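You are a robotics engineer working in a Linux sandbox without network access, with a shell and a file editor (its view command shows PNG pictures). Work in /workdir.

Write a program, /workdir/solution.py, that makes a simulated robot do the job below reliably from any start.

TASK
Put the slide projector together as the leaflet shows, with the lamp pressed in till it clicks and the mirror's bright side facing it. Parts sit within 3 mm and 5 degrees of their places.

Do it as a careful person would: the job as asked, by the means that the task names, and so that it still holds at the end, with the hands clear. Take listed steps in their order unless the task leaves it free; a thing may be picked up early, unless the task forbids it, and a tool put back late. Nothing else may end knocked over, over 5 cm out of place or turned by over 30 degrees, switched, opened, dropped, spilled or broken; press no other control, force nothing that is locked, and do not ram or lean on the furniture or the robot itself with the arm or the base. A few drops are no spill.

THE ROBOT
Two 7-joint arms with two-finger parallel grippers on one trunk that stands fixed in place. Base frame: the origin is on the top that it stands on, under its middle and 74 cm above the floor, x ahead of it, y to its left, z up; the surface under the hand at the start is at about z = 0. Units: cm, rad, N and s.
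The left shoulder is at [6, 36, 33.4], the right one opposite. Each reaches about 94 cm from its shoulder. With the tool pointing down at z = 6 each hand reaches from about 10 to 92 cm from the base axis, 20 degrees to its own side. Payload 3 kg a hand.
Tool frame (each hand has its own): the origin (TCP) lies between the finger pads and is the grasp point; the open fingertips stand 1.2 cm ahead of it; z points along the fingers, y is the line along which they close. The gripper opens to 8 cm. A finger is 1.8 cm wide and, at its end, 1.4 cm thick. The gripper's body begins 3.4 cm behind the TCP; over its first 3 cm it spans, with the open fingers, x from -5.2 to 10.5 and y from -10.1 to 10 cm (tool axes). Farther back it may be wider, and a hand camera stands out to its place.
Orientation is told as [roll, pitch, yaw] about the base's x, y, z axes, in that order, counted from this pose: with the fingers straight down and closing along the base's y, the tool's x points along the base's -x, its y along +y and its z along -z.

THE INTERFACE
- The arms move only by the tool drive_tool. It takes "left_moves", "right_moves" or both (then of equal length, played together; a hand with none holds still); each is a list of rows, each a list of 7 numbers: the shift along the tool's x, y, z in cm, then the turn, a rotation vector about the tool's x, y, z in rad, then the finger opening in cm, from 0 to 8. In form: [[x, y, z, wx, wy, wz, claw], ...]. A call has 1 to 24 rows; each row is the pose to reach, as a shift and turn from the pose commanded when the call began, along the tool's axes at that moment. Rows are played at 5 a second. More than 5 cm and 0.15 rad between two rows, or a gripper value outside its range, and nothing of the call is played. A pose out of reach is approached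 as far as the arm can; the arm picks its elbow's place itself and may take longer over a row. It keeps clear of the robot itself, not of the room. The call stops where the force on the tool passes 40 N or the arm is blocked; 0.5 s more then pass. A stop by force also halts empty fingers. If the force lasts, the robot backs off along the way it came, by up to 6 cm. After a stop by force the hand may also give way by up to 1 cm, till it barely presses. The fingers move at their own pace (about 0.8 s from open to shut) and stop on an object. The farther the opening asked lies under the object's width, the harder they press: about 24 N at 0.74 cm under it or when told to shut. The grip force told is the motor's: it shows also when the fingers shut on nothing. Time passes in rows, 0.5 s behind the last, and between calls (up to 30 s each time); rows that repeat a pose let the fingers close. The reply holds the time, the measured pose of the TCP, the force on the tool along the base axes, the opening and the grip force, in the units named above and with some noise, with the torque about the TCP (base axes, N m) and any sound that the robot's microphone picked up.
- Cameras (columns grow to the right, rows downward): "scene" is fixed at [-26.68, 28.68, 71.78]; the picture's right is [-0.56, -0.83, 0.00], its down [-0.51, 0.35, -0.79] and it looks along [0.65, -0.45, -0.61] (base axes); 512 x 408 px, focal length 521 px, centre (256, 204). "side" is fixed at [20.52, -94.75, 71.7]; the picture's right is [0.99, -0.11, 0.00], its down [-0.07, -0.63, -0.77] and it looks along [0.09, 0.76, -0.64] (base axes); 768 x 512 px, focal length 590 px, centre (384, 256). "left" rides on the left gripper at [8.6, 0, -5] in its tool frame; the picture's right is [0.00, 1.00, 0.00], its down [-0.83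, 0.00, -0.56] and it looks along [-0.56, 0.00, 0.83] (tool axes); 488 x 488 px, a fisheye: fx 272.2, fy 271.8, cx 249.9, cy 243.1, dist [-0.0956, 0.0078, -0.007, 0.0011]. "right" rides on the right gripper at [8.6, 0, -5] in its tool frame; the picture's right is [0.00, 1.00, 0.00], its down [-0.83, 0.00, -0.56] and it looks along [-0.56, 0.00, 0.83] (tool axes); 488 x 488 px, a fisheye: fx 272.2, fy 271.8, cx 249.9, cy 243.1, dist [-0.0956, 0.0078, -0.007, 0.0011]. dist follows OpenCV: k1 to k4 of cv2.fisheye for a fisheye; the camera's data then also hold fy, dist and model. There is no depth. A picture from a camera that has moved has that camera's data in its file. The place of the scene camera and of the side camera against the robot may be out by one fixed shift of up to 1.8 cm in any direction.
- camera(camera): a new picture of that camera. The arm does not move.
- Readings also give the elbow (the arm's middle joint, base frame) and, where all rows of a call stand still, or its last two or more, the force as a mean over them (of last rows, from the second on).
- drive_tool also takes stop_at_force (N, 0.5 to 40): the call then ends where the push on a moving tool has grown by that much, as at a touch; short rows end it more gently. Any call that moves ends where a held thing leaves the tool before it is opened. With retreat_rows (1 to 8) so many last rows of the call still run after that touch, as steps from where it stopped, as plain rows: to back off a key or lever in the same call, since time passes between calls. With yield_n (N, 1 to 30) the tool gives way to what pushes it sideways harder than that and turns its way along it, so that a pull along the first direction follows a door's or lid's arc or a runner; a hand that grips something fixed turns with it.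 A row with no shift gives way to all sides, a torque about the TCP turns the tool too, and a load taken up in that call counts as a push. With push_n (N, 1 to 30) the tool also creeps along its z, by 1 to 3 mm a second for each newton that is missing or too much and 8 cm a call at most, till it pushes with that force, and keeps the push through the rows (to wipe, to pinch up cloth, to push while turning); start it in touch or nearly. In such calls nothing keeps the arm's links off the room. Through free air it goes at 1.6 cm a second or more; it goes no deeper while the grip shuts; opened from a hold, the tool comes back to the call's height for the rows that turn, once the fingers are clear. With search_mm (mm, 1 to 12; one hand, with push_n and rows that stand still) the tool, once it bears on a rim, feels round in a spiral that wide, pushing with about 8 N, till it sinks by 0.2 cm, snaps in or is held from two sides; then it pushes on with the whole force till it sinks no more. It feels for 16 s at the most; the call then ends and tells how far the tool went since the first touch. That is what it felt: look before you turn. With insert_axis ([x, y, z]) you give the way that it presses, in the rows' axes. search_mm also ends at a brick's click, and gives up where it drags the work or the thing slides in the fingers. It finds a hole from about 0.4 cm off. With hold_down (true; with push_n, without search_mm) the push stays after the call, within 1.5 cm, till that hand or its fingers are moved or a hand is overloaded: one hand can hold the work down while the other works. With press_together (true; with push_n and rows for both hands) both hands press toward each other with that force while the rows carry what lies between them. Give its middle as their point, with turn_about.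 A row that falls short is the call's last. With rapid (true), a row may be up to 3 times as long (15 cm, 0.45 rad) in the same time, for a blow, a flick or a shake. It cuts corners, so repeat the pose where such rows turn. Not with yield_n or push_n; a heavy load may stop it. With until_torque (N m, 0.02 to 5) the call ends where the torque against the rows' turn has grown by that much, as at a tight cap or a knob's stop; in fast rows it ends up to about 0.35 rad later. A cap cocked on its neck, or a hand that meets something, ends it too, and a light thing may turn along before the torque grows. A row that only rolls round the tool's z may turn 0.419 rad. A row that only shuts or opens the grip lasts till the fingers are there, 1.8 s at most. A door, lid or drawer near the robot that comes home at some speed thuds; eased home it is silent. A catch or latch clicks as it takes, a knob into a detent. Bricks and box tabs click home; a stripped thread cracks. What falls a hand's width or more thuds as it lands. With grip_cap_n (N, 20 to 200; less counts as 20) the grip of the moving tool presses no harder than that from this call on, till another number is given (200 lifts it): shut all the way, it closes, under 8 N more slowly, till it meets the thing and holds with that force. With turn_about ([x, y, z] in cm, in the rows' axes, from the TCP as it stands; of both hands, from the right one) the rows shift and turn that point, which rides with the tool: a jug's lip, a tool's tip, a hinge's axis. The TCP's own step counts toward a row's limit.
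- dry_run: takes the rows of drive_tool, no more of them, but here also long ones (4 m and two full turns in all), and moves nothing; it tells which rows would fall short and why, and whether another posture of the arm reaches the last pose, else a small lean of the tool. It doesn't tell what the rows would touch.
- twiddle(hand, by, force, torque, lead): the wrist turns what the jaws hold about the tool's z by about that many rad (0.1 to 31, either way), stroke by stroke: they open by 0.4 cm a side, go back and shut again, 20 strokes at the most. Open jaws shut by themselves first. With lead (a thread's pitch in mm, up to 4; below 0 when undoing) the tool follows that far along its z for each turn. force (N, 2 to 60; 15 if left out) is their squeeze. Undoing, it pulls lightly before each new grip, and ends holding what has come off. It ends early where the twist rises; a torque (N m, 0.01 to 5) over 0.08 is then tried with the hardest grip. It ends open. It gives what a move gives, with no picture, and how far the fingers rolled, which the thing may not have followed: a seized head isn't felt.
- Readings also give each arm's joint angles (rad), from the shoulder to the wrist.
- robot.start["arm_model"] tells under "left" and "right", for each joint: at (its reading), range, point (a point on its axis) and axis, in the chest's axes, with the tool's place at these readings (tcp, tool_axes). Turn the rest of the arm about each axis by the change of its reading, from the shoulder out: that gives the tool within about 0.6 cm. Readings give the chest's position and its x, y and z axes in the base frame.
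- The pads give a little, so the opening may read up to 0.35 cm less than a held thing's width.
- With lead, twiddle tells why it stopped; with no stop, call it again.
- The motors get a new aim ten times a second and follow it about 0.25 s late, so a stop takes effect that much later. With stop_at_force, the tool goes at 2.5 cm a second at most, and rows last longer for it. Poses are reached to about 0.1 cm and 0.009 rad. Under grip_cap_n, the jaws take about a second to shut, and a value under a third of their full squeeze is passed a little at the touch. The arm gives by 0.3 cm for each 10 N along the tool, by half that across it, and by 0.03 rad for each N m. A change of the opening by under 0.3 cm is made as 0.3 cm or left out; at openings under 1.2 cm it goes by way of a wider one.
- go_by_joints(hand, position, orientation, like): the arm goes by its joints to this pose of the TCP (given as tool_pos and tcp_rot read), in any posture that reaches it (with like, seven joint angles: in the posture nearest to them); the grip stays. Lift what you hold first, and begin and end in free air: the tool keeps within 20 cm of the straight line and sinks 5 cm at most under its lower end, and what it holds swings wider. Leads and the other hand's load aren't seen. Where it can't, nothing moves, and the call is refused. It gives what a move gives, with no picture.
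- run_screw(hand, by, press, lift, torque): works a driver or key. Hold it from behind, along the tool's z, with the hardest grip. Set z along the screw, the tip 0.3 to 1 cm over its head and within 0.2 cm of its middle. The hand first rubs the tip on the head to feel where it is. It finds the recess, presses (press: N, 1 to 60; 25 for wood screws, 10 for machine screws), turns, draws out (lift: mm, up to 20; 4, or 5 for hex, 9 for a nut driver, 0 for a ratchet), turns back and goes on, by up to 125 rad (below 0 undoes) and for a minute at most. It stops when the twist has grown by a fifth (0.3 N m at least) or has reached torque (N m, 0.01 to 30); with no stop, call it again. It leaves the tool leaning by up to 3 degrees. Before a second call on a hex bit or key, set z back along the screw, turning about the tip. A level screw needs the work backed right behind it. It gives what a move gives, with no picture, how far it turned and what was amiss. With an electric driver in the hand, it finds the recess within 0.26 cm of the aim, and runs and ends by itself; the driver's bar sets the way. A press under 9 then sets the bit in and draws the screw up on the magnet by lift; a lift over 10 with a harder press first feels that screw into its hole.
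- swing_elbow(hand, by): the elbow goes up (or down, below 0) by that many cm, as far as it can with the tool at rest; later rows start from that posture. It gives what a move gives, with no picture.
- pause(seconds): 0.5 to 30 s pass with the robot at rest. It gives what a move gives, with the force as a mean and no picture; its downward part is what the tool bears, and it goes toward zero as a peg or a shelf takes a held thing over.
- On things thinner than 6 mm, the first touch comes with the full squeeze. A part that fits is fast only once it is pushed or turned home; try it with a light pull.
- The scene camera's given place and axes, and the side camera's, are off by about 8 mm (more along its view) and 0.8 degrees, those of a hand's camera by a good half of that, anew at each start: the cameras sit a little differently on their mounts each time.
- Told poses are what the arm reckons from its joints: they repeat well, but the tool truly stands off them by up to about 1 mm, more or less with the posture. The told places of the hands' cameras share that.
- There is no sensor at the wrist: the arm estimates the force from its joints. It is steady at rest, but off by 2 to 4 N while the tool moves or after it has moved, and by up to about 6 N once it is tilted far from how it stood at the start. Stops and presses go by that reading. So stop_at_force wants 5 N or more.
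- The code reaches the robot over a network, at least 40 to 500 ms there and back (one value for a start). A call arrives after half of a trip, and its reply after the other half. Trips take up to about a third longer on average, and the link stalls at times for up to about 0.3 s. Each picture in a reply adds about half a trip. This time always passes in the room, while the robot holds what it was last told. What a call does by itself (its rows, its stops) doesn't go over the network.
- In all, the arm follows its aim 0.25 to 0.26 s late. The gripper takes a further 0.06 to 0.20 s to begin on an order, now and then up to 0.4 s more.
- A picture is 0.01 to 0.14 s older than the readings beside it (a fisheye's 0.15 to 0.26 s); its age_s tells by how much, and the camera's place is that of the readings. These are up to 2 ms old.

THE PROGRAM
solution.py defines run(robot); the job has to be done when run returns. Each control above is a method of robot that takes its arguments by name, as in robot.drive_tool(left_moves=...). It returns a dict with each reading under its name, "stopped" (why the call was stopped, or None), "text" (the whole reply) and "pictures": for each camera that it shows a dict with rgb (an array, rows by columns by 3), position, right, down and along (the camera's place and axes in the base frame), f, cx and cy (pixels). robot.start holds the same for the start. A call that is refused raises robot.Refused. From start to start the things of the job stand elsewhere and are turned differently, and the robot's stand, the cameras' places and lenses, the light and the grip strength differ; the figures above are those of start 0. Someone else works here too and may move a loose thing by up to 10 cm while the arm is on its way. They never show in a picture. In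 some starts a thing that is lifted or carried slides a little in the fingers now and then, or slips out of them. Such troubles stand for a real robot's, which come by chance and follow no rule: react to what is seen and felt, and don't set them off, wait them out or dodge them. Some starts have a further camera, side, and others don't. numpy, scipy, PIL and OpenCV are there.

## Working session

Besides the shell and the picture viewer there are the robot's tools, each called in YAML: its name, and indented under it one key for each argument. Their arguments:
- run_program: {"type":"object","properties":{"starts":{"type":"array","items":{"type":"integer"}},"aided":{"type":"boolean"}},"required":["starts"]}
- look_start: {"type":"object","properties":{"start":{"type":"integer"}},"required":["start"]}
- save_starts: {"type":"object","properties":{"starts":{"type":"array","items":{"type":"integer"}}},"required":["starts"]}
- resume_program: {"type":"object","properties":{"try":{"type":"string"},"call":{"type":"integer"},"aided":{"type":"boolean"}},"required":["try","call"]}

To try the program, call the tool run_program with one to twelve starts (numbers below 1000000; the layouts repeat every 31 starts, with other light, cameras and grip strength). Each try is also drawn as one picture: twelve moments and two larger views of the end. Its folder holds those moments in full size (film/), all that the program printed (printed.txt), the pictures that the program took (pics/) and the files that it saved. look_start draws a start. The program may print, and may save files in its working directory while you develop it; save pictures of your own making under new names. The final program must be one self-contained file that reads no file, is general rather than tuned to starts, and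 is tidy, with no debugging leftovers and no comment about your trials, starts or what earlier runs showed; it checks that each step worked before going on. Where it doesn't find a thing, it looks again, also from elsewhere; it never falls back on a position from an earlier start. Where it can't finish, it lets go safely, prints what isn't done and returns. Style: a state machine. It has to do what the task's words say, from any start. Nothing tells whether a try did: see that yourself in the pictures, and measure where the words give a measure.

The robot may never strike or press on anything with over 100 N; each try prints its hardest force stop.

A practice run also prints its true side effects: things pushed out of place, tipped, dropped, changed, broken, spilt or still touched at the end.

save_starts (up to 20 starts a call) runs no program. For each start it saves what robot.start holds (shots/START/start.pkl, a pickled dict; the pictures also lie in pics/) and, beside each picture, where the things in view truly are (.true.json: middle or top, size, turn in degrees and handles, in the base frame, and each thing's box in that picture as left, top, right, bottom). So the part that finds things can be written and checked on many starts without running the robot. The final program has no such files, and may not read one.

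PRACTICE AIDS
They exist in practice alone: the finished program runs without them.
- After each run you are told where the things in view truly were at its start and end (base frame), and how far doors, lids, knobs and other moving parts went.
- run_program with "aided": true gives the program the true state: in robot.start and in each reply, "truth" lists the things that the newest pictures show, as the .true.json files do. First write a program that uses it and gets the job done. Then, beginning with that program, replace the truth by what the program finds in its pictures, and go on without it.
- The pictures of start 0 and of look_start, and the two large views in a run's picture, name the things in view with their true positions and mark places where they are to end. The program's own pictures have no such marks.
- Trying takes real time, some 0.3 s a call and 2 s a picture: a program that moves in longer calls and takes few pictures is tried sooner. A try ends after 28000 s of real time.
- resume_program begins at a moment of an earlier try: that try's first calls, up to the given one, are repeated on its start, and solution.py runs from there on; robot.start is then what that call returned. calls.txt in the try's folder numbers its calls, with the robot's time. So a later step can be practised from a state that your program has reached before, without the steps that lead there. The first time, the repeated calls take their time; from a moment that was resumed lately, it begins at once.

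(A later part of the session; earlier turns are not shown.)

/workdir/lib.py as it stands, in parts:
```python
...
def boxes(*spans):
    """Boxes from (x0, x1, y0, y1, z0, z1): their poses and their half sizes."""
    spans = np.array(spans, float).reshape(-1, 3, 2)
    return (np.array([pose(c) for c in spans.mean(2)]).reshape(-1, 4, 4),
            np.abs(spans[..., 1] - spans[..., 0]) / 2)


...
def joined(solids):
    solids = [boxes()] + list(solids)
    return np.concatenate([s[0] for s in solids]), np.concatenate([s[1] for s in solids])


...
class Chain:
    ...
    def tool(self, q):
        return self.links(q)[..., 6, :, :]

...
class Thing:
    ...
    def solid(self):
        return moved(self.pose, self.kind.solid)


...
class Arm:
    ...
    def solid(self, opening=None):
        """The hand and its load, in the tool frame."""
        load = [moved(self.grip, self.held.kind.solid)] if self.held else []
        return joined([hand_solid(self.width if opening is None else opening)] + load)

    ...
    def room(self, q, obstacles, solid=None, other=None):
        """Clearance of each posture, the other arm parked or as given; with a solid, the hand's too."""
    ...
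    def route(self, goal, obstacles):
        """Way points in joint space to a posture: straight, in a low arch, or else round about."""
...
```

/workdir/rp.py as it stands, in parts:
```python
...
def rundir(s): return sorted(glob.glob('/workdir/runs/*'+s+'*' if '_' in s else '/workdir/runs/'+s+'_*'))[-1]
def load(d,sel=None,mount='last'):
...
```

```bash
cd /workdir && cat src/40_job.py; cat tail.py mk.sh lg.sh
```

```text
# --------------------------------------------------------------------------
# The job: a state machine. Each state is a method that returns the next one.
# --------------------------------------------------------------------------

# Until the leaflet is found, the arms keep out of where it may stand.
ANY_LEAFLET = boxes((36, 80, -60, 20, 0, 28))
OVERVIEWS = {'left': ((33, 18, 0), (33, -6, 0)), 'right': ((33, -56, 0), (33, -30, 0))}
# Where a part that sits on a rim is tried next, in the bed's frame.
NUDGES = [(0, 0), (0.12, 0), (-0.12, 0), (0, 0.1), (0, -0.1), (0.25, 0), (-0.25, 0),
          (0.14, 0.16), (-0.14, -0.16), (0.14, -0.16), (-0.14, 0.16)]
TOUCH_FORCE = 8
PRESS_FORCE = 34
TROUBLES_PER_STEP = 15


class Job:

    def __init__(self, robot):
        self.arms = Arm(robot, 'left'), Arm(robot, 'right')
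        self.arms[0].other, self.arms[1].other = self.arms[::-1]
        self.scene, self.views, self.bed = Scene(), [], None
        self.fitted = [None] * len(STEPS)
        self.part, self.move, self.nudges = None, None, []
        self.clicked = False
        self.troubles = collections.Counter()
        self.shunned = collections.Counter()

    def run(self):
        state = self.survey
        while state:
            try:
                state = state()
            except Trouble as trouble:
                print(f'{self.kind.name if self.bed else "survey"}: {trouble}')
                self.troubles[self.step] += 1
                state = self.recover if self.troubles[self.step] <= TROUBLES_PER_STEP else self.give_up

    @property
    def step(self):
        """The first step of the leaflet that isn't done, else the last."""
        return next((k for k, part in enumerate(self.fitted) if not part), len(STEPS) - 1)

    @property
    def kind(self):
        return STEPS[self.step][0]

    # Helpers

    def travel(self, arm, posture, obstacles=None):
        """Park the other arm, then go to a posture."""
        if obstacles is None:
            obstacles = self.scene.obstacles(arm.held)
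        if np.abs(arm.other.joints - PARKED[arm.other.side]).max() > 0.1:
            arm.other.travel(PARKED[arm.other.side], obstacles)
        arm.travel(posture, obstacles)

    def look_at(self, point, distance, arms=None, dislike=lambda camera: 0, obstacles=None):
        """A view of a point by the arm that gets there most easily."""
        if obstacles is None:
            obstacles = self.scene.obstacles()
        options = [(arm.viewpoint(np.array(point, float), distance, joined([obstacles, ANY_PART]), dislike), arm)
                   for arm in arms or self.arms]
        options = [(*found, arm) for found, arm in options if found]
        if not options:
            raise Trouble('there is no place to look from')
        _, posture, arm = min(options, key=lambda option: option[0])
        self.travel(arm, posture, obstacles)
        self.views.append(arm.look())
        return self.views[-1]

    def afresh(self, camera):
        """Dislike of the places that the last views were taken from."""
        return sum(0.4 * max(0, 12 - gap(camera, view.pose)[0]) for view in self.views[-3:])

    def planner(self, part, *left_out):
        return Planner(self.arms, part.kind, self.scene.obstacles(part, *left_out), self.shunned)

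    def places(self, part):
        """The part's poses in the projector, each with a cost."""
        goal = next(goal for (kind, goal), done in zip(STEPS, self.fitted) if kind is part.kind and not done)
        return [(0, self.bed.pose @ goal @ twin) for twin in part.kind.twins]

    def spots(self, *left_out):
        return self.scene.clear_spots(self.scene.obstacles(*left_out), self.bed.pose)

    def plan(self, part, *left_out):
        """The best move for a part, to its place or else to a better spot; None if there is none."""
        planner, places = self.planner(part, *left_out), self.places(part)
        options = [planner.move(part.pose, places)]
        if not options[0] or options[0][0] > 8:
            relay = planner.relay(part.pose, places, self.spots(part))
            options.append(relay and (relay[0] + 3, relay[1]))
        return min(filter(None, options), key=lambda option: option[0], default=(0, None))[1]

    def sits_right(self, part, goal, view, slack=1.0):
        """Whether a view shows a part in its place; None where it doesn't show the part clearly."""
        matcher = Matcher(part.kind.shape, [view], self.scene.others(part))
        there = matcher.settle(goal, slack * np.array([0.06, 0.06, 0.04, 0.01, 0.01, 0.01]))
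        near = matcher.best_near([goal, shift(z=1.5) @ goal], np.array([0.4, 0.4, 0.6, 0.08, 0.08, 0.05]))
        T, merit = there if there[1] > 0.85 * near[1] else near
        if merit < 0.8 * LEAST_MERIT:
            return None
        distance, angle = misfit(part.kind, T, goal)
        right = distance < 0.3 * slack and angle < 0.087 * slack
        if part.kind is MIRROR and bright_side(T, view, self.scene.others(part)) < -0.2:
            T, right = T @ HALF_TURN, False
        part.pose = goal if right else squared(part.kind, T)
        return right

    def check_place(self, part, goal, view, slack=1.0):
        """Raise a trouble unless a part is seen in its place; a doubt is settled from other sides."""
        for _ in range(2):
            if self.sits_right(part, goal, view, slack):
                return
            view = self.look_at(goal[:3, 3], 18, dislike=self.afresh)
        right = self.sits_right(part, goal, view, slack)
        if not right:
            part.fitted, self.part = False, part
            self.fitted = [None if other is part else other for other in self.fitted]
            if right is None:
                self.scene.things.remove(part)
            raise Trouble('it does not sit in its place')

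    # States: finding things

    def survey(self):
        """Look over the table with both hands, and find the leaflet and the bed."""
        for arm in self.arms:
            arm.drive(shift(z=max(0, 37 - arm.tool[2, 3])) @ arm.aim, step=4.5)
        self.scene, self.views = Scene(), []
        for arm in self.arms:
            for point in OVERVIEWS[arm.side]:
                toward = lambda camera: 3 * np.linalg.norm(unit(camera[:3, 3] - point) - (0.3, 0, 0.95))
                self.look_at(point, 44 + 3 * (self.troubles[0] % 4), [arm], toward, ANY_LEAFLET)
        if not (self.scene.find(LEAFLET, self.views) and self.scene.find(BED, self.views)):
            raise Trouble('the leaflet or the bed is not in sight')
        return self.calibrate

    def calibrate(self):
        """Look at the bed from several sides: that tells how it stands and how each camera sits."""
        (leaflet, bed), overviews = self.scene.things, list(self.views)
        near = {arm: [] for arm in self.arms[::-1]}
        for arm, views in near.items():
            alike = lambda camera: sum(4 * max(0, 1.4 - gap(camera, view.pose)[1]) ** 2 for view in views)
            while len(views) < 3:
                views.append(self.look_at(bed.pose[:3, 3] + 3 * EZ, 22, [arm], alike))

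        def fit(arm, T):
            arm.mount, spread = np.eye(4), [1, 1, 0.01, 0.001, 0.001, 0.1]
            T, _ = refine(BED.shape, T, near[arm], [leaflet], spread, reaches=(14, 10, 6, 4), calibrate=True)
            views = [view for view in self.views if view.arm is arm]
            return refine(BED.shape, T, views, [leaflet], spread, reaches=(4, 2.5, 1.5, 1.5), calibrate=True)

        start = max(bed.pose, bed.pose @ HALF_TURN, key=lambda T: sum(fit(arm, T)[1] for arm in self.arms))
        poses, qualities = zip(*(fit(arm, start) for arm in self.arms))
        if min(qualities) < 0.3 or gap(*poses)[0] > 0.6:
            raise Trouble('the bed does not fit the pictures')
        bed.pose = between(*poses, 0.5)
        leaflet.pose, _ = refine(LEAFLET.shape, leaflet.pose, overviews, [bed], [1, 1, 0.1, 0.005, 0.005, 0.05])
        self.bed, self.views = bed, overviews
        return self.take_stock

    def take_stock(self):
        """Find the parts and their boards in the overviews."""
        find = lambda kind, area=WORK_AREA: self.scene.find(kind, self.views, area)
        find(HOOD)
        plates = [plate.pose[:3, 3] for plate in map(find, (MIRROR, FILTER, CARRIER)) if plate]
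        if plates:
            for kind, radius in ((CONDENSER, 15), (CONDENSER, 15), (GLASS_BOARD, 9)):
                find(kind, around(np.mean(plates, axis=0), radius))
        for kind in (HOOD_BOARD, BARREL, LAMP):
            find(kind)
        return self.choose

    def seek(self):
        """Look for the missing part: first where it was last, then all over the table."""
        points = [self.part.pose[:3, 3] * (1, 1, 0)] * 2 if self.part and self.part.kind is self.kind else []
        points += [self.bed.pose[:3, 3] + (x, y, 0) for y in (25, 0, -25, 45, -45) for x in (10, -8)]
        for count, point in enumerate(points, 1):
            view = self.look_at(point, 28, dislike=self.afresh)
            self.scene.update(view)
            if self.scene.loose(self.kind) or self.scene.find(self.kind, self.views[-min(count, 2):],
                                                              around(point, 24), anyhow=True):
                return self.choose
        raise Trouble('it is nowhere to be seen')

    # States: planning

    def choose(self):
        """Take up the next step of the leaflet, and plan the move for its part."""
        parts = self.scene.loose(self.kind)
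        if not parts:
            return self.seek
        for self.part in parts:
            self.move = self.plan(self.part)
            if self.move:
                return self.approach
        return self.make_room

    def make_room(self):
        """No grasp reaches the part: set a neighbour aside, or else have a closer look."""
        neighbours = [thing for thing in self.scene.loose() if 0 < gap(thing.pose, self.part.pose)[0] < 18]
        for neighbour in sorted(neighbours, key=lambda thing: gap(thing.pose, self.part.pose)[0]):
            if self.plan(self.part, neighbour):
                relay = self.planner(neighbour).relay(neighbour.pose, self.places(neighbour), self.spots())
                if relay:
                    self.part, self.move = neighbour, relay[1]
                    return self.approach
        self.scene.update(self.look_at(self.part.pose[:3, 3], 18, dislike=self.afresh), self.part)
        raise Trouble('no grasp reaches it')

    def replan(self):
        """The part has shifted in the fingers: plan its way down for the grip as it is now."""
        arm, planner, places = self.move.arm, self.planner(self.part), self.places(self.part)
        grasp = Grasp(inv(arm.grip), arm.width, 0, self.move.grasp.rough)
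        put = self.move.final and planner.put(arm, grasp, places)
        final = bool(put)
        put = (put or planner.put(arm, grasp, planner.stops(places, self.spots(self.part)))
               or planner.put(arm, grasp, [(0, rest) for rest in planner.rests(self.spots(self.part))]))
        if not put:
            return self.set_down
        self.move = Move(arm, grasp, None, *put[1], final)
        return self.carry

    # States: moving a part

    def approach(self):
        """Go above the part and look whether the plan still holds."""
        arm, take, before = self.move.arm, self.move.take, self.part.pose
        self.travel(arm, take.posture)
        arm.set_jaws(take.opening)
        self.scene.update(arm.look(), self.part)
        if self.part not in self.scene.things:
            raise Trouble('it is no longer where it was')
        distance, angle = gap(before, self.part.pose)
        take = take.moved_to(self.part.pose @ inv(before) @ take.poses[-1])
        if distance > 1.5 or angle > 0.3 or not self.planner(self.part).still_clear(take):
            raise Trouble('it lies otherwise than planned for')
        if not arm.can_drive(take.poses):
            self.shunned[arm.side, id(self.move.grasp)] += 5
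            raise Trouble('the arm does not reach that grasp')
        self.move = self.move._replace(take=take)
        return self.grasp

    def grasp(self):
        """Go down, shut the jaws, check the width and lift."""
        arm, grasp, (hover, above, contact) = self.move.arm, self.move.grasp, self.move.take.poses
        self.shunned[arm.side, id(grasp)] += 1
        arm.drive(hover)
        down = all(arm.drive(T, step=step, stop_at_force=TOUCH_FORCE) for T, step in ((above, 0.5), (contact, 0.25)))
        if not down and gap(arm.tool, contact)[0] > 0.5:
            arm.drive(hover, step=1)
            raise Trouble('the hand met something on its way down')
        arm.set_jaws(0)
        least = min(grasp.width, 0.6 * self.part.kind.girth) if grasp.rough else grasp.width
        if not least - 0.4 < arm.width < grasp.width + 0.6:
            arm.set_jaws(self.move.take.opening)
            arm.drive(above, step=1)
            arm.drive(hover)
            raise Trouble('the jaws missed it')
        arm.held, arm.grip = self.part, inv(grasp.pose)
        self.shunned[arm.side, id(grasp)] -= 1
        if not (arm.drive(above, step=1) and arm.drive(hover, step=2)):
            raise Trouble('the lift was stopped')
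        return self.check_grip

    def check_grip(self):
        """See how the part sits in the fingers, and go on with the plan if it still holds."""
        arm, put = self.move.arm, self.move.put
        view = arm.look()
        if arm.width < 0.2:
            raise Trouble('it has slipped out of the fingers')
        if not self.scene.follow_held(view, self.move.grasp.rough):
            return self.set_down
        contact = self.move.target @ inv(arm.grip)
        distance, angle = gap(contact, put.poses[-1])
        if distance > 1 or angle > 0.2 or not self.planner(self.part).still_clear(put.moved_to(contact)):
            return self.replan
        if np.abs(arm.joints - put.posture).max() > 0.25:
            return self.carry
        if self.move.final:
            self.check_bed(view)
        self.nudges = list(NUDGES)
        return self.lower

    def check_bed(self, view):
        """Refine the bed's pose, and with it the target, from right above it."""
        before = self.bed.pose
        spread = [0.1, 0.1, 0.01, 0.001, 0.001, 0.002]
        T, quality = refine(BED.shape, before, [view], self.scene.others(self.bed), spread, reaches=(3, 2, 1.5))
        self.seen_bed = T, quality

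    def carry(self):
        self.travel(self.move.arm, self.move.put.posture)
        return self.check_grip

    def lower(self):
        """Lower the part till it rests. Where that is too early, it has slid in the fingers or sits on a rim."""
        arm, target = self.move.arm, self.move.target
        nudge = pose(self.bed.pose[:3, :2] @ self.nudges.pop(0))
        contact = nudge @ target @ inv(arm.grip)
        arm.drive(shift(z=arm.tool[2, 3] - contact[2, 3]) @ contact, step=0.5)
        arm.drive(shift(z=-0.6) @ contact, step=0.4, stop_at_force=TOUCH_FORCE)
        self.clicked = self.part.kind is LAMP and 'snap' in arm.heard
        seated = lambda: self.part.pose[2, 3] - target[2, 3] < (0.55 if self.part.kind is LAMP else 0.25)
        if arm.width < 0.2:
            raise Trouble('it has slipped out of the fingers')
        if not self.move.final or seated() or self.scene.follow_held(arm.look(), False) and seated():
            return self.release
        arm.drive(shift(z=0.8) @ arm.aim, step=0.4)
        if not self.nudges:
            raise Trouble('it does not go in')
        return self.lower

    def release(self):
        """Let go and draw the hand back."""
        arm, put = self.move.arm, self.move.put
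        arm.held = None
        arm.set_jaws(put.opening)
        arm.drive(shift(z=put.poses[0][2, 3] - arm.tool[2, 3]) @ arm.aim, step=1.5)
        self.part.pose = squared(self.part.kind, self.move.target)
        return self.inspect if self.move.final else self.choose

    def set_down(self):
        """The grip is of no use: lower the part onto the bare table, however it hangs, and let go."""
        arm = self.move.arm
        obstacles = self.scene.obstacles(self.part)
        tools = [pose((*spot[:2], SAFE_HEIGHT + 8)) @ spin @ pose(rotation=arm.tool[:3, :3])
                 for spot in self.spots(self.part) for spin in SPINS[::3]]
        postures = [arm.posture_for(T, obstacles, arm.joints, arm.solid()) for T in tools]
        if any(postures):
            self.travel(arm, min(filter(None, postures), key=lambda option: option[0])[1])
        arm.lay_down()
        self.scene.things.remove(self.part)
        raise Trouble('it hung badly and was laid down')

    # States: checking

    def inspect(self):
        """See that the part has stayed in its place."""
        goal = self.bed.pose @ STEPS[self.step][1]
        self.check_place(self.part, goal, self.move.arm.look(), 2.5 if self.kind is LAMP else 1)
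        return self.press if self.kind is LAMP and not self.clicked else self.advance

    def press(self):
        """Press the lamp with the shut fingertips, harder and harder, till it clicks."""
        planner, tip = self.planner(self.part), Grasp(frame((0, 0, 4.53), -EZ, EX), 0, 0)
        options = [(*put, arm) for arm in self.arms for put in [planner.put(arm, tip, self.places(self.part))] if put]
        if not options:
            raise Trouble('no hand gets at it to press')
        _, (way, _), arm = min(options, key=lambda option: option[0])
        hover, above, contact = way.poses
        self.travel(arm, way.posture)
        arm.set_jaws(0)
        arm.drive(above, step=1.5)
        unloaded, depth = arm.force[2], -0.8
        while not self.clicked and depth < 1.8 and arm.force[2] - unloaded < PRESS_FORCE:
            depth += 0.2
            free = arm.drive(shift(z=-depth) @ contact, step=0.5, rest=2)
            self.clicked = 'snap' in arm.heard
            if not free:
                break
        home = arm.tool[2, 3] - contact[2, 3] < 0.1
        arm.drive(above, step=1)
        arm.drive(hover)
        if not (self.clicked or home):
            raise Trouble('it did not click')
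        return self.advance

    def advance(self):
        print(f'{self.kind.name}: fitted')
        self.part.fitted, self.fitted[self.step] = True, self.part
        return self.review if all(self.fitted) else self.choose

    def review(self):
        """A last look at the parts that are in sight."""
        view = self.look_at(apply(self.bed.pose, (5, 0, 7)), 22)
        for part, (kind, goal) in zip(self.fitted, STEPS):
            if kind in (HOOD, CARRIER, BARREL):
                self.check_place(part, self.bed.pose @ goal, view)
        return self.finish

    # States: troubles and the end

    def recover(self):
        """After a trouble: lift the hands, then go on with a part that is still held or plan afresh."""
        if not self.bed:
            return self.survey
        for arm in self.arms:
            if arm.held:
                arm.set_jaws(0)
                if arm.width < 0.2:
                    self.scene.things.remove(arm.held)
                    arm.held = None
            arm.rise()
        return self.check_grip if any(arm.held for arm in self.arms) else self.choose

    def finish(self):
        self.park()
        print('The projector is assembled.')

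    def give_up(self):
        """Lay down what is held, draw back and tell what is left."""
        with contextlib.suppress(Trouble):
            if any(arm.held for arm in self.arms):
                self.set_down()
        for arm in self.arms:
            if arm.held:
                arm.lay_down()
        self.park()
        print('Not done:', ', '.join(kind.name for (kind, _), part in zip(STEPS, self.fitted) if not part))

    def park(self):
        for arm in self.arms:
            arm.rise()
        with contextlib.suppress(Trouble):
            self.travel(self.arms[0], PARKED['left'], None if self.bed else ANY_LEAFLET)


def run(robot):
    Job(robot).run()

# ---- development wrapper ----
import pickle, time, sys
np.set_printoptions(precision=2,suppress=True,linewidth=200)
LOG=open('log.txt','w'); NV=[0]; STATE=['']; JOB=[None]; TRUTH={}
def log(*a): print(*a,file=LOG,flush=True)
class Spy:
    def __init__(s,r): s.r=r; s.start=r.start; s.Refused=r.Refused; s.n=0
    def __getattr__(s,n):
        def f(**kw):
            s.n+=1
            try: rep=getattr(s.r,n)(**kw)
            except s.r.Refused as e: log('   REFUSED',n,str(e)[:200]); raise
            if 'truth' in rep: TRUTH['t']=rep['truth']
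            if n=='dry_run':
                if 'short' in rep['text']: log('   dry',rep['text'][:250])
            elif n!='camera':
                side=kw.get('hand') or ('left' if 'left_moves' in kw else 'right'); g=lambda k:np.array(rep[side+'_'+k])
                st=rep['stopped'] or ''; st='TOUCH' if 'as much as was asked' in st else ('STOP '+st[st.find('):')+2:][:90] if st else '')
                log('   #%d %s %s t%.0f'%(s.n,n[:5],side[0],rep['t']),g('tool_pos'),'F',g('wrist_force').round(0),'w',g('grip_width'),st,'HEARD '+str(rep['heard']) if rep.get('heard') else '')
            elif rep.get('heard'): log('   HEARD',rep['heard'])
            return rep
        return f
_View=View.__init__
def _view(self,arm,pic):
    _View(self,arm,pic); j=JOB[0]; self.n=NV[0]
    pickle.dump(dict(pic=pic,side=arm.side,tool=arm.tool,q=arm.joints,oq=arm.other.joints,width=arm.width,mount=arm.mount,truth=TRUTH.get('t'),step=j.step,
        things=[(t.kind.name,t.pose,t.fitted) for t in j.scene.things],held=arm.held and arm.held.kind.name,grip=arm.grip),open(f'v{NV[0]:03d}_{STATE[0]}.pkl','wb')); log('   view',NV[0]); NV[0]+=1
View.__init__=_view
FITS=[]
_best=Matcher.best_near
def _b(self,*a,**k):
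    r=_best(self,*a,**k); FITS.append('%.2f'%r[1]); return r
Matcher.best_near=_b
def _tilt(k,T): return '%.2f'%gap(squared(k,T),levelled(k,T))[1]
_fol=Scene.follow
def _f(self,part,view):
    FITS.clear(); T=part.pose; r=_fol(self,part,view); log('      follow',part.kind.name,r,*FITS,part.pose[:3,3],'tilt',_tilt(part.kind,part.pose),'moved %.2f %.2f'%misfit(part.kind,T,part.pose)); return r
Scene.follow=_f
_fh=Scene.follow_held
def _h(self,view,rough):
    FITS.clear(); g=view.arm.grip; r=_fh(self,view,rough); log('      held',r,*FITS,untwist(view.arm.grip@inv(g))); return r
Scene.follow_held=_h
_sr=Job.sits_right
def _r(self,part,goal,view,slack=1.0):
    FITS.clear(); m=Matcher(part.kind.shape,[view],self.scene.others(part)); T,q=m.settle(goal,slack*np.array([0.06,0.06,0.04,0.01,0.01,0.01]))
    r=_sr(self,part,goal,view,slack); log('      sits',part.kind.name,r,'%.2f'%q,*FITS,untwist(inv(goal)@T),'' if r else untwist(inv(goal)@part.pose)); return r
Job.sits_right=_r
_search=Matcher.search
def _se(self,kind,rests,area):
    t0=time.process_time(); T,m=_search(self,kind,rests,area); log('      search',kind.name,'%.2f'%m,T is not None and (T[:3,3],T[:3,kind.axis]),'%.0fs'%(time.process_time()-t0)); return T,m
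Matcher.search=_se
_bs=bright_side
def bright_side(*a):
    r=_bs(*a); log('      bright %.2f'%r); return r
def _wrap(name):
    f=getattr(Job,name)
    def g(self,*a):
        STATE[0]=name.replace('_',''); log(name,self.kind.name,'cpu %.0f'%time.process_time())
        try: r=f(self,*a)
        except Trouble as e: log('TROUBLE',e); raise
        if name in('choose','make_room','replan') and r.__name__ in('approach','carry'):
            m=self.move; log('   move',self.part.kind.name,m.arm.side,'final' if m.final else 'relay','w',m.grasp.width,'rough'*m.grasp.rough,m.grasp.pose[:3,3],m.grasp.pose[:3,2],*(('take',m.take.poses[-1][:3,3],m.take.poses[-1][:3,2],'%.1f'%m.take.opening) if m.take else ()),'put',m.put.poses[-1][:3,3],m.put.poses[-1][:3,2],m.put.opening)
        if name=='calibrate': log('   bed',self.bed.pose[:3,3],'%.4f'%heading(self.bed.pose[:,0]),[untwist(a.mount) for a in self.arms])
        if name=='check_bed': log('      bedfit %.2f'%self.seen_bed[1],untwist(inv(self.bed.pose)@self.seen_bed[0])*[1,1,1,10,10,10])
        if name=='lower': log('      above %.2f'%(self.part.pose[2,3]-self.move.target[2,3]))
        return r
    g.__name__=name; setattr(Job,name,g)
for _n in list(vars(Job))[list(vars(Job)).index('survey'):]:
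    if not _n.startswith('_') and _n!='park': _wrap(_n)
def run(robot):
    JOB[0]=Job(Spy(robot)); JOB[0].run()
#!/bin/bash
cd /workdir; cat src/*.py > lib.py; if [ -n "$1" ]; then cat lib.py $1 > solution.py; else cp lib.py solution.py; fi
#!/bin/bash
# lg.sh RUN [from-pattern] [lines]   (env G: drop pattern)
d=$(ls -d /workdir/runs/$1* | tail -1)
awk -v p="${2:-.}" 'f||$0~p{f=1;print}' $d/log.txt | grep -v "${G:-#[0-9]* \(go_by\|drive\).*w [0-9.]* *$}" | sed 's/  */ /g; s/array//g; s/\[ /[/g; s/ \]/]/g; s/-0\. /0 /g; s/0\. /0 /g; s/-*0\.\]/0]/g; s/ cpu [0-9]*$//' | cut -c1-${W:-200} | head -${3:-80}
```

```bash
cd /workdir && ./mk.sh tail.py && ls runs | tail -8 && ./lg.sh 015_start0 "take_stock" 120
```

```text
011_start9
012_start7
013_start7
014_start7
015_start0
015_start10
015_start7
016_start10
take_stock lamp
 search hood 0.59 (([39.77, -53.95, 4.62]), ([-0.95, -0.32, 0])) 3s
 search mirror 0.46 (([34.58, 12.55, 3.74]), ([0.09, -1. , 0.01])) 1s
 search heat filter 0.60 (([25.61, 11.83, 3.68]), ([-0.1 , 1. , 0.01])) 1s
 search slide carrier 0.63 (([17.33, 3.04, 3.67]), ([-0.09, 1. , 0.02])) 2s
 search condenser 0.47 (([35.37, 4.8 , 3.49]), ([-0.1 , 0.99, 0.04])) 2s
 search condenser 0.45 (([26.34, 3.87, 3.59]), ([-0.12, 0.99, 0.01])) 2s
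 search glass board 0.53 (([25.9 , 7.82, 0.01]), ([1. , 0.09, 0])) 1s
 search hood board 0.62 (([28.6 , -47.53, -0.02]), ([1. , -0.02, 0])) 2s
 search lens barrel 0.57 (([34.65, -40.26, 2.78]), ([1. , 0.03, 0.03])) 2s
 search lamp 0.59 (([43.33, 9.44, 1.27]), ([-0.6 , 0.8 , -0.02])) 1s
choose lamp
 move lamp right relay w 3.0 rough [-0.94 -0.14 -0.63] [0.92 0.21 0.32] take [43.81 9.03 2.22] [-0.35 0.12 -0.93] 4.8 put [41.37 27.9 2.24] [0.32 0.21 -0.92] 4.0
approach lamp
 view 10
 bright 0.00
 follow mirror True 0.48 0.48 [34.58 12.53 3.8] tilt 0.00 moved 0.06 0.01
 follow heat filter True 0.66 0.65 [25.65 11.73 3.8] tilt 0.00 moved 0.17 0.02
 follow condenser True 0.40 0.39 [35.29 4.56 3.79] tilt 0.00 moved 0.39 0.04
 follow condenser True 0.46 0.45 [26.32 3.74 3.79] tilt 0.00 moved 0.24 0.03
 follow lamp True 0.59 0.59 [43.39 9.38 1.3] tilt 0.00 moved 0.09 0.02
grasp lamp
check_grip lamp
 view 11
 held True 0.57 [0.28 0 -0.09 0.03 0.07 -0.19]
replan lamp
 move lamp right relay w 2.47 rough [-0.78 -0.12 -0.88] [0.95 0.18 0.25] put [41.12 27.91 2.08] [0.25 0.18 -0.95] 3.47
carry lamp
check_grip lamp
 view 12
 held True 0.54 [0.15 -0.01 0.07 -0.05 0 -0.02]
lower lamp
 #64 drive r t124 [40.96 27.93 2.22] F [1. -1. 2.] w 2.47 TOUCH 
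 above 0.11
release lamp
choose lamp
 move lamp left final w 2.5 [-0.45 0 1.8] [0.82 0 -0.57] take [43.8 28.03 1.75] [-0.57 0 -0.82] 4.3 put [29.08 -11.6 7.58] [-0.71 0.41 -0.57] 3.5
approach lamp
 view 13
 bright 0.26
 follow mirror True 0.49 0.46 [34.31 12.58 3.8] tilt 0.00 moved 0.27 0.01
 follow lamp True 0.61 0.60 [41.76 28.75 1.3] tilt 0.00 moved 0.76 0.00
grasp lamp
 #81 drive l t154 [43.53 28.75 14.79] F [0 1. 2.] w 0.0 STOP the held thing left the tool; the commanded pose is now the measured one 
TROUBLE the lift was stopped
recover lamp
choose lamp
seek lamp
 view 14
 search lamp 0.64 (([43.18, 33.19, 1.27]), ([0.5 , 0.86, 0.01])) 2s
choose lamp
 move lamp right relay w 2.75 rough [-0.36 0 -0.32] [1. 0 0.05] take [43.01 32.91 1.63] [0.04 0.06 -1.] 4.5 put [51.78 -65.74 1.66] [0.04 -0.04 -1.] 3.75
approach lamp
 view 15
 follow lamp True 0.65 0.64 [43.28 33.16 1.3] tilt 0.00 moved 0.11 0.02
grasp lamp
TROUBLE the jaws missed it
recover lamp
choose lamp
 move lamp right relay w 2.75 rough [-0.36 0 -0.32] [1. 0 0.05] take [43.11 32.88 1.66] [0.03 0.04 -1.] 4.5 put [51.68 12.04 1.66] [0.05 0 -1.] 3.75
approach lamp
 view 16
 follow lamp False 0.00 0.00 [43.28 33.16 1.3] tilt 0.00 moved 0.00 0.00
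 search lamp 0.61 (([50.92, 39.04, 1.39]), ([0.56, 0.83, 0])) 1s
 follow lamp True 0.60 0.60 [50.98 39.13 1.3] tilt 0.00 moved 0.14 0.01
TROUBLE it is no longer where it was
recover lamp
choose lamp
 move lamp right relay w 2.75 rough [-0.5 0.01 -1.27] [0.74 -0.08 0.66] take [50.26 38.07 1.8] [0.44 0.51 -0.74] 4.5 put [40.73 28.04 1.8] [0.66 -0.08 -0.74] 3.75
approach lamp
 view 17
 follow lamp True 0.69 0.69 [50.95 39.17 1.3] tilt 0.00 moved 0.05 0.01
grasp lamp
check_grip lamp
 view 18
 held True 0.60 [0.07 0.14 0.01 -0.09 0.04 -0.02]
carry lamp
check_grip lamp
 view 19
 held True 0.58 [0.02 -0.06 0.08 0.02 0 0.01]
lower lamp
 #132 drive r t256 [40.63 28.2 1.87] F [0 0 1.] w 2.52 TOUCH 
 above 0.05
release lamp
choose lamp
 move lamp left final w 2.5 [-0.45 0 1.8] [0.82 0 -0.57] take [43.8 28.03 1.75] [-0.57 0 -0.82] 4.3 put [29.08 -11.6 7.58] [-0.71 0.41 -0.57] 3.5
approach lamp
TROUBLE the right arm finds no clear way
recover lamp
choose lamp
 move lamp left final w 2.5 [-0.45 0 1.8] [0.82 0 -0.57] take [43.8 28.03 1.75] [-0.57 0 -0.82] 4.3 put [29.08 -11.6 7.58] [-0.71 0.41 -0.57] 3.5
approach lamp
TROUBLE the right arm finds no clear way
recover lamp
choose lamp
 move lamp left final w 2.5 [-0.45 0 1.8] [0.82 0 -0.57] take [43.8 28.03 1.75] [-0.57 0 -0.82] 4.3 put [29.08 -11.6 7.58] [-0.71 0.41 -0.57] 3.5
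approach lamp
TROUBLE the right arm finds no clear way
recover lamp
choose lamp
 move lamp left final w 2.5 [-0.45 0 1.8] [0.82 0 -0.57] take [43.8 28.03 1.75] [-0.57 0 -0.82] 4.3 put [29.08 -11.6 7.58] [-0.71 0.41 -0.57] 3.5
approach lamp
TROUBLE the right arm finds no clear way
recover lamp
choose lamp
 move lamp left final w 2.5 [-0.45 0 1.8] [0.82 0 -0.57] take [43.8 28.03 1.75] [-0.57 0 -0.82] 4.3 put [29.08 -11.6 7.58] [-0.71 0.41 -0.57] 3.5
approach lamp
TROUBLE the right arm finds no clear way
recover lamp
choose lamp
 move lamp left final w 2.5 [-0.45 0 1.8] [0.82 0 -0.57] take [43.8 28.03 1.75] [-0.57 0 -0.82] 4.3 put [29.08 -11.6 7.58] [-0.71 0.41 -0.57] 3.5
approach lamp
TROUBLE the right arm finds no clear way
recover lamp
choose lamp
 move lamp left final w 2.5 [-0.45 0 1.8] [0.82 0 -0.57] take [43.8 28.03 1.75] [-0.57 0 -0.82] 4.3 put [29.08 -11.6 7.58] [-0.71 0.41 -0.57] 3.5
approach lamp
TROUBLE the right arm finds no clear way
recover lamp
choose lamp
```

```bash
cd /workdir && cat dev.py rp.py sv.py p1.py lay.py xs.py | head -220
```

```text
import lib as S, pickle, numpy as np, cv2, math, time
from lib import *
from data import *
from cam import save, grid
np.set_printoptions(precision=3,suppress=True,linewidth=200)
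class FR:
    def __init__(s,n): s.start=pickle.load(open(f'/workdir/shots/{n%31}/start.pkl','rb'))
KINDS=dict(bed=BED,leaflet=LEAFLET,lamp=LAMP,hood=HOOD,barrel=BARREL,mirror=MIRROR,condenser=CONDENSER,filter=FILTER,carrier=CARRIER,hood_board=HOOD_BOARD,glass_board=GLASS_BOARD)
SHAPES={k:v.shape for k,v in KINDS.items()}
def Th(name,T):
    t=Thing(KINDS[name],T); t.name=name; return t
def num(d): return int(d.split('start')[-1])
def session(d,cal=True):
    fr=FR(num(d)); A={k:Arm(fr,k) for k in('left','right')}; A['left'].other,A['right'].other=A['right'],A['left']
    V=[]
    for r in views(d):
        a=A[r['side']]; a.tool,a.joints,a.width=r['tool'],r['q'],r['width']; a.other.joints=r['oq']; a.other.tool=a.other.chain.tool(r['oq'])
        v=View(a,r['pic']); v.tag=r['tag']; v.side=r['side']; V.append(v)
    if cal:
        M=pickle.load(open('/workdir/mounts.pkl','rb'))[num(d)]
        for k in A: A[k].mount=M[k]
    return A,V
NAMES={'lamp mirror':'mirror','condenser lens':'condenser','heat filter':'filter','slide carrier':'carrier','lens barrel':'barrel','lamp hood':'hood','projector lamp':'lamp','projector leaflet':'leaflet','projector hood board':'hood_board','projector glass board':'glass_board','projector bed':'bed'}
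def true_things(d):
    out=[]
    for n,ts in truth(d).items():
        if n not in NAMES: continue
        for t in ts:
            k=NAMES[n]; c=t['centre']; y=math.radians(t['yaw'])
            if k in('bed','hood_board','glass_board'): T=flat(c[0],c[1],0,y)
            elif k=='leaflet': T=flat(c[0],c[1],0,y+math.pi/2)@shift(-9.65)
            elif k=='hood': T=flat(c[0],c[1],c[2]-1.15,y)
            elif k in('barrel','lamp'): T=flat(*c,y)@turn(EY,math.pi/2)
            else: T=flat(c[0],c[1],c[2]-.5,y)
            th=Th(k,T); th.t=t; out.append(th)
    return out
def overlay(v,items,scale=2,crop=None,reach=0):
    im=cv2.resize(v.rgb.clip(0,255).astype(np.uint8),None,fx=scale,fy=scale,interpolation=cv2.INTER_CUBIC)
    for th in items:
        P,px,ac,col=v.outline(th.kind.shape,th.pose,[o for o in items if o is not th])
        for p in px: cv2.circle(im,tuple((((p+.5)*scale-.5)*16).astype(int)),12,(0,255,255),-1,cv2.LINE_AA,4)
        if reach and len(px):
            off,cl=v.find_edges(px,ac,col,reach)
            for p,c in zip(px+off[:,None]*ac,cl):
                if c>.1: cv2.circle(im,tuple((((p+.5)*scale-.5)*16).astype(int)),12,(255,0,int(255*c)),-1,cv2.LINE_AA,4)
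    if crop is not None:
        u=(v.pixels(apply(inv(v.pose),crop[0]))*scale).astype(int); r=crop[1]*scale
        im=cv2.copyMakeBorder(im,r,r,r,r,0); u=u.clip(0,488*scale); im=im[u[1]:u[1]+2*r,u[0]:u[0]+2*r]
    return np.ascontiguousarray(im)
def from_truth(ts):
    out=[]
    for t in ts:
        if t['name'] not in NAMES: continue
        k=NAMES[t['name']]; c=t['centre']; y=math.radians(t['yaw'])
        if k in('bed','hood_board','glass_board'): T=flat(c[0],c[1],0,y)
        elif k=='leaflet': T=flat(c[0],c[1],0,y+math.pi/2)@shift(-9.65)
        elif k=='hood': T=flat(c[0],c[1],c[2]-1.15,y)
        elif k in('barrel','lamp'): T=flat(*c,y)@turn(EY,math.pi/2)
        else: T=flat(c[0],c[1],c[2]-.5,y)
        th=Th(k,T); th.t=t
        if not any(o.name==k and gap(o.pose,T)[0]<.5 for o in out): out.append(th)
    return out
def start_things(n):
    import glob,json
    return from_truth([t for f in glob.glob(f'/workdir/shots/{n%31}/pics/*.true.json') for t in json.load(open(f))['things']])
from dev import *
import glob,sys
BYNAME={k.name:k for k in KINDS.values()}
def rundir(s): return sorted(glob.glob('/workdir/runs/*'+s+'*' if '_' in s else '/workdir/runs/'+s+'_*'))[-1]
def load(d,sel=None,mount='last'):
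    fr=FR(num(d)); A={k:Arm(fr,k) for k in('left','right')}; A['left'].other,A['right'].other=A['right'],A['left']; V=[]
    fs=sorted(glob.glob(d+'/v*.pkl')); R=[pickle.load(open(f,'rb')) for f in fs]
    for n,(f,r) in enumerate(zip(fs,R)):
        if sel is not None and n not in sel: continue
        a=A[r['side']]; a.tool,a.joints,a.width=r['tool'],r['q'],r['width']; a.other.joints=r['oq']; a.other.tool=a.other.chain.tool(r['oq'])
        v=View(a,r['pic']); v.tag=f.split('_')[-1][:-4]; v.side=r['side']; v.n=n; v.r=r
        v.things=[Thing(BYNAME[k],P,ft) for k,P,ft in r['things']]; V.append(v)
    if mount=='last':
        for r in R: A[r['side']].mount=r['mount']
    return A,V
def show(V,scale=1,n=4,crop=None,things=True,f='view/sheet.png'):
    ims=[]
    for v in V:
        im=overlay(v,v.things if things is True else things or [],scale,crop); cv2.putText(im,'%d %s'%(v.n,v.tag),(5,18),0,.6,(255,255,0),2); ims.append(im)
    save(f,grid(ims,n))
if __name__=='__main__':
    d=rundir(sys.argv[1]); A,V=load(d,eval(sys.argv[2])); sc=float(sys.argv[3]) if len(sys.argv)>3 else 1
    show(V,sc,int(4/sc),things=len(sys.argv)<5)
# sv.py RUN "sel" [RUN "sel" ...] : crops round the held / nearest part with overlay
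from rp import *
import os
ims=[]; R=int(os.environ.get('R',110)); SC=int(os.environ.get('S',2))
for run,sel in zip(sys.argv[1::2],sys.argv[2::2]):
    A,V=load(rundir(run),eval(sel))
    for v in V:
        parts=[t for t in v.things if t.kind.grasps]; k=STEPS[v.r['step']][0]
        th=min([t for t in parts if t.kind is k] or parts,key=lambda t:gap(t.pose,v.tool)[0])
        v.arm.tool=v.tool
        if os.environ.get('GAM'): v.rgb=255*(v.rgb/255)**.6
        im=overlay(v,v.things if os.environ.get('ALL') else [th],SC,(th.pose[:3,3],R) if R else None); cv2.putText(im,'%s %d %s'%(run[-3:],v.n,v.tag),(5,18),0,.6,(255,255,0),2); ims.append(im)
save('view/sheet.png',grid(ims,max(1,1800//ims[0].shape[1])))
from dev import *
import sys
FIT=pickle.load(open('lay.pkl','rb'))
def spots_for(obs,bed,n=4):
    g=np.array([(x,y,0) for x in np.arange(16,58,2.) for y in np.arange(-70,36,2.)]); r=point_gaps(g+[0,0,1],joined([obs,STAND,FENCE]))
    sc=np.minimum(r,12)-.1*np.linalg.norm(g-bed[:3,3],axis=1); out=[]
    for k in range(n):
        i=np.argmax(sc); out.append(g[i]); sc[np.linalg.norm(g-g[i],axis=1)<14]=-99
    return out
def desc(m):
    g=m.grasp.pose; T=m.take.poses[-1]; P=m.put.poses[-1]
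    return '%s w%.1f a%3.0f%s t%2.0f p%2.0f'%(m.arm.side[0],m.grasp.width,math.degrees(math.acos(-g[2,2])),'c' if g[2,0]>0.01 else 'b',math.degrees(math.acos(min(1,-T[2,2]))),math.degrees(math.acos(min(1,-P[2,2]))))
if __name__=='__main__':
  for d in ['start%d'%n for n in eval(sys.argv[1])]:
    fr=FR(num(d)); A=[Arm(fr,k) for k in('left','right')]; A[0].other,A[1].other=A[1],A[0]
    TT=[Th(n,P) for n,P in FIT[num(d)]]; bed=[t for t in TT if t.kind is BED][0].pose; o=[]
    for kind,goal in STEPS:
        th=[t for t in TT if t.kind is kind and not t.fitted][0]; obs=joined(t.solid for t in TT if t is not th); t0=time.time()
        pl=Planner(A,kind,obs,collections.Counter()); tg=[(0,bed@goal@w) for w in kind.twins]; T=squared(kind,th.pose); m=pl.move(T,tg); s='%.1f %s'%(m[0],desc(m[1])) if m else 'none'
        if not m or m[0]>8:
            m2=pl.relay(T,tg,Scene().clear_spots(obs,bed)); s+=' | relay '+('%.1f %s %s'%(m2[0],desc(m2[1]),m2[1].target[:2,3]) if m2 else 'NONE')
        if kind in(LAMP,HOOD,BARREL) or not m or m[0]>3: o.append('%s: %s (%.0fs)'%(kind.name[:6],s,time.time()-t0))
        th.pose=bed@goal; th.fitted=True
    print(num(d),';  '.join(o),flush=True)
from dev import *
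import json,glob
FIT=pickle.load(open('fit.pkl','rb')); L={}
rnd=np.random.default_rng(1)
for n in range(31):
    if n in FIT: L[n]=FIT[n]; continue
    T={}
    for m in (n,n+31):
      for f in glob.glob(f'shots/{m}/pics/*.true.json'):
        for t in json.load(open(f))['things']:
            if 'size' in t and t['name'] in NAMES: T[(t['name'],tuple(np.round(np.array(t['centre'])/2)))]=t
    out=[]
    for t in T.values():
        k=NAMES[t['name']]; c=t['centre']; y=math.radians(t['yaw'])
        if k in('bed','hood_board','glass_board'): P=flat(c[0],c[1],0,y)
        elif k=='leaflet': P=flat(c[0],c[1],0,y+math.pi/2)@shift(-9.65)
        elif k=='hood': P=flat(c[0],c[1],c[2]-1.15,y)
        elif k in('barrel','lamp'): P=flat(*c,y)@turn(EY,math.pi/2)
        else: P=flat(c[0],c[1],c[2]-.5,y)
        out.append([k,P])
    D=dict(out)
    if 'glass_board' not in D:
        p=np.mean([P[:3,3] for k,P in out if k in('mirror','filter','carrier','condenser')],0); R=D['filter']
        out.append(['glass_board',pose([*(R[:3,3]+R[:3,0]*4)[:2],0],R[:3,:3])])
    if 'bed' not in D: out.append(['bed',flat(D['leaflet'][0,3]-16.9,D['leaflet'][1,3],0,-math.pi/2)])
    la=[o for o in out if o[0]=='lamp'][0]; obs=joined(Th(k,P).solid for k,P in out if k!='lamp')
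    C=[flat(*la[1][:3,3],a)@ALONG_X for a in rnd.uniform(0,6.28,30)]; g=np.minimum(box_gaps(np.array(C),LAMP.solid,obs),0); la[1]=C[int(np.argmax(g))]
    L[n]=out; print(n,len(out),g.max())
pickle.dump(L,open('lay.pkl','wb'))
import numpy as np
from scipy.spatial.transform import Rotation as R
SIDE='right'
def run(robot):
    st={'r':robot.start}
    def Rm(): return R.from_euler('xyz',st['r'][SIDE+'_tcp_rot']).as_matrix()@np.diag([-1,1,-1])
    def go(d,n,**k):
        v=Rm().T@np.array(d,float); rows=[list(v*(i+1)/n)+[0,0,0,0] for i in range(n)]
        if 'search_mm' in k or 'push_n' in k: k['insert_axis']=list(Rm().T@[0,0,-1.])
        t=st['r']['t']; r=st['r']=robot.drive_tool(**{SIDE+'_moves':rows},**k)
        print(np.round(d,2),{a:b for a,b in k.items() if a!='insert_axis'},r[SIDE+'_tool_pos'],np.round(r[SIDE+'_wrist_force']),'%.0fs'%(r['t']-t),(r['stopped'] or '')[:150],[l[:200] for l in r['text'].split('\n') if 'search' in l or 'felt' in l or 'touch' in l][:2])
    p0=np.array(robot.start[SIDE+'_tool_pos']); print(p0)
    for off in((0,0),(0.1,0.15),(-0.2,-0.2)):
        for mode in('search','hard','yield'):
            p=np.array(st['r'][SIDE+'_tool_pos']); go([0,0,8.5-p[2]],8); p=np.array(st['r'][SIDE+'_tool_pos']); go([p0[0]+off[0]-p[0],p0[1]+off[1]-p[1],0],2)
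            if mode=='search':
                go([0,0,-3.7],12,stop_at_force=6); go([0,0,0],2,push_n=14,search_mm=4)
            elif mode=='hard': go([0,0,-3.7],16,stop_at_force=18)
            else: go([0,0,-3.5],16,yield_n=4)
```

```bash
cd /workdir && cat > r1.py <<'E'
from rp import *
A,V=load(rundir('015_start0'),[19]); v=V[0]; a=A['right']; obs=joined(t.solid for t in v.things if t.kind is not LAMP)
print(a.joints,a.other.joints,a.tool[:3,3]); a.width=3.75
goal=PARKED['right']; q=a.joints+np.linspace(0,1,30)[:,None]*(goal-a.joints)
print(a.room(q,obs,a.solid(),a.other.joints)); print(a.room(q,joined([]if 0 else [boxes((0,1,0,1,-99,-98))]),a.solid(),a.other.joints))
print(a.chain.tool(q)[::3,:3,3])
t=time.time()
try: print(a.route(goal,obs))
except Trouble as e: print(e)
print(time.time()-t)
E
OMP_NUM_THREADS=1 python r1.py
```

```text
[ 1.323  0.735 -0.162  1.569 -0.846  0.85  -1.26 ] [ 0.084 -0.45   0.262  2.098  0.007  1.452 -0.003] [40.74 28.06 14.83]
[ 4.     4.     4.     4.     2.278  0.113 -4.335 -3.897 -1.683  0.442  3.393  4.     4.     4.     4.     4.     4.     4.     4.     4.     4.     4.     4.     4.     4.     4.     4.     4.
  4.     4.   ]
[ 4.     4.     4.     4.     2.278  0.113 -4.335 -3.897 -1.683  0.442  3.393  4.     4.     4.     4.     4.     4.     4.     4.     4.     4.     4.     4.     4.     4.     4.     4.     4.
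  4.     4.   ]
[[ 40.764  28.013  14.749]
 [ 50.716  20.299  22.935]
 [ 58.404  10.237  30.426]
 [ 63.4    -1.447  36.934]
 [ 65.517 -13.925  42.233]
 [ 64.819 -26.345  46.186]
 [ 61.608 -37.921  48.752]
 [ 56.375 -48.011  49.989]
 [ 49.736 -56.168  50.047]
 [ 42.345 -62.165  49.147]]
the right arm finds no clear way
1.766244649887085
```

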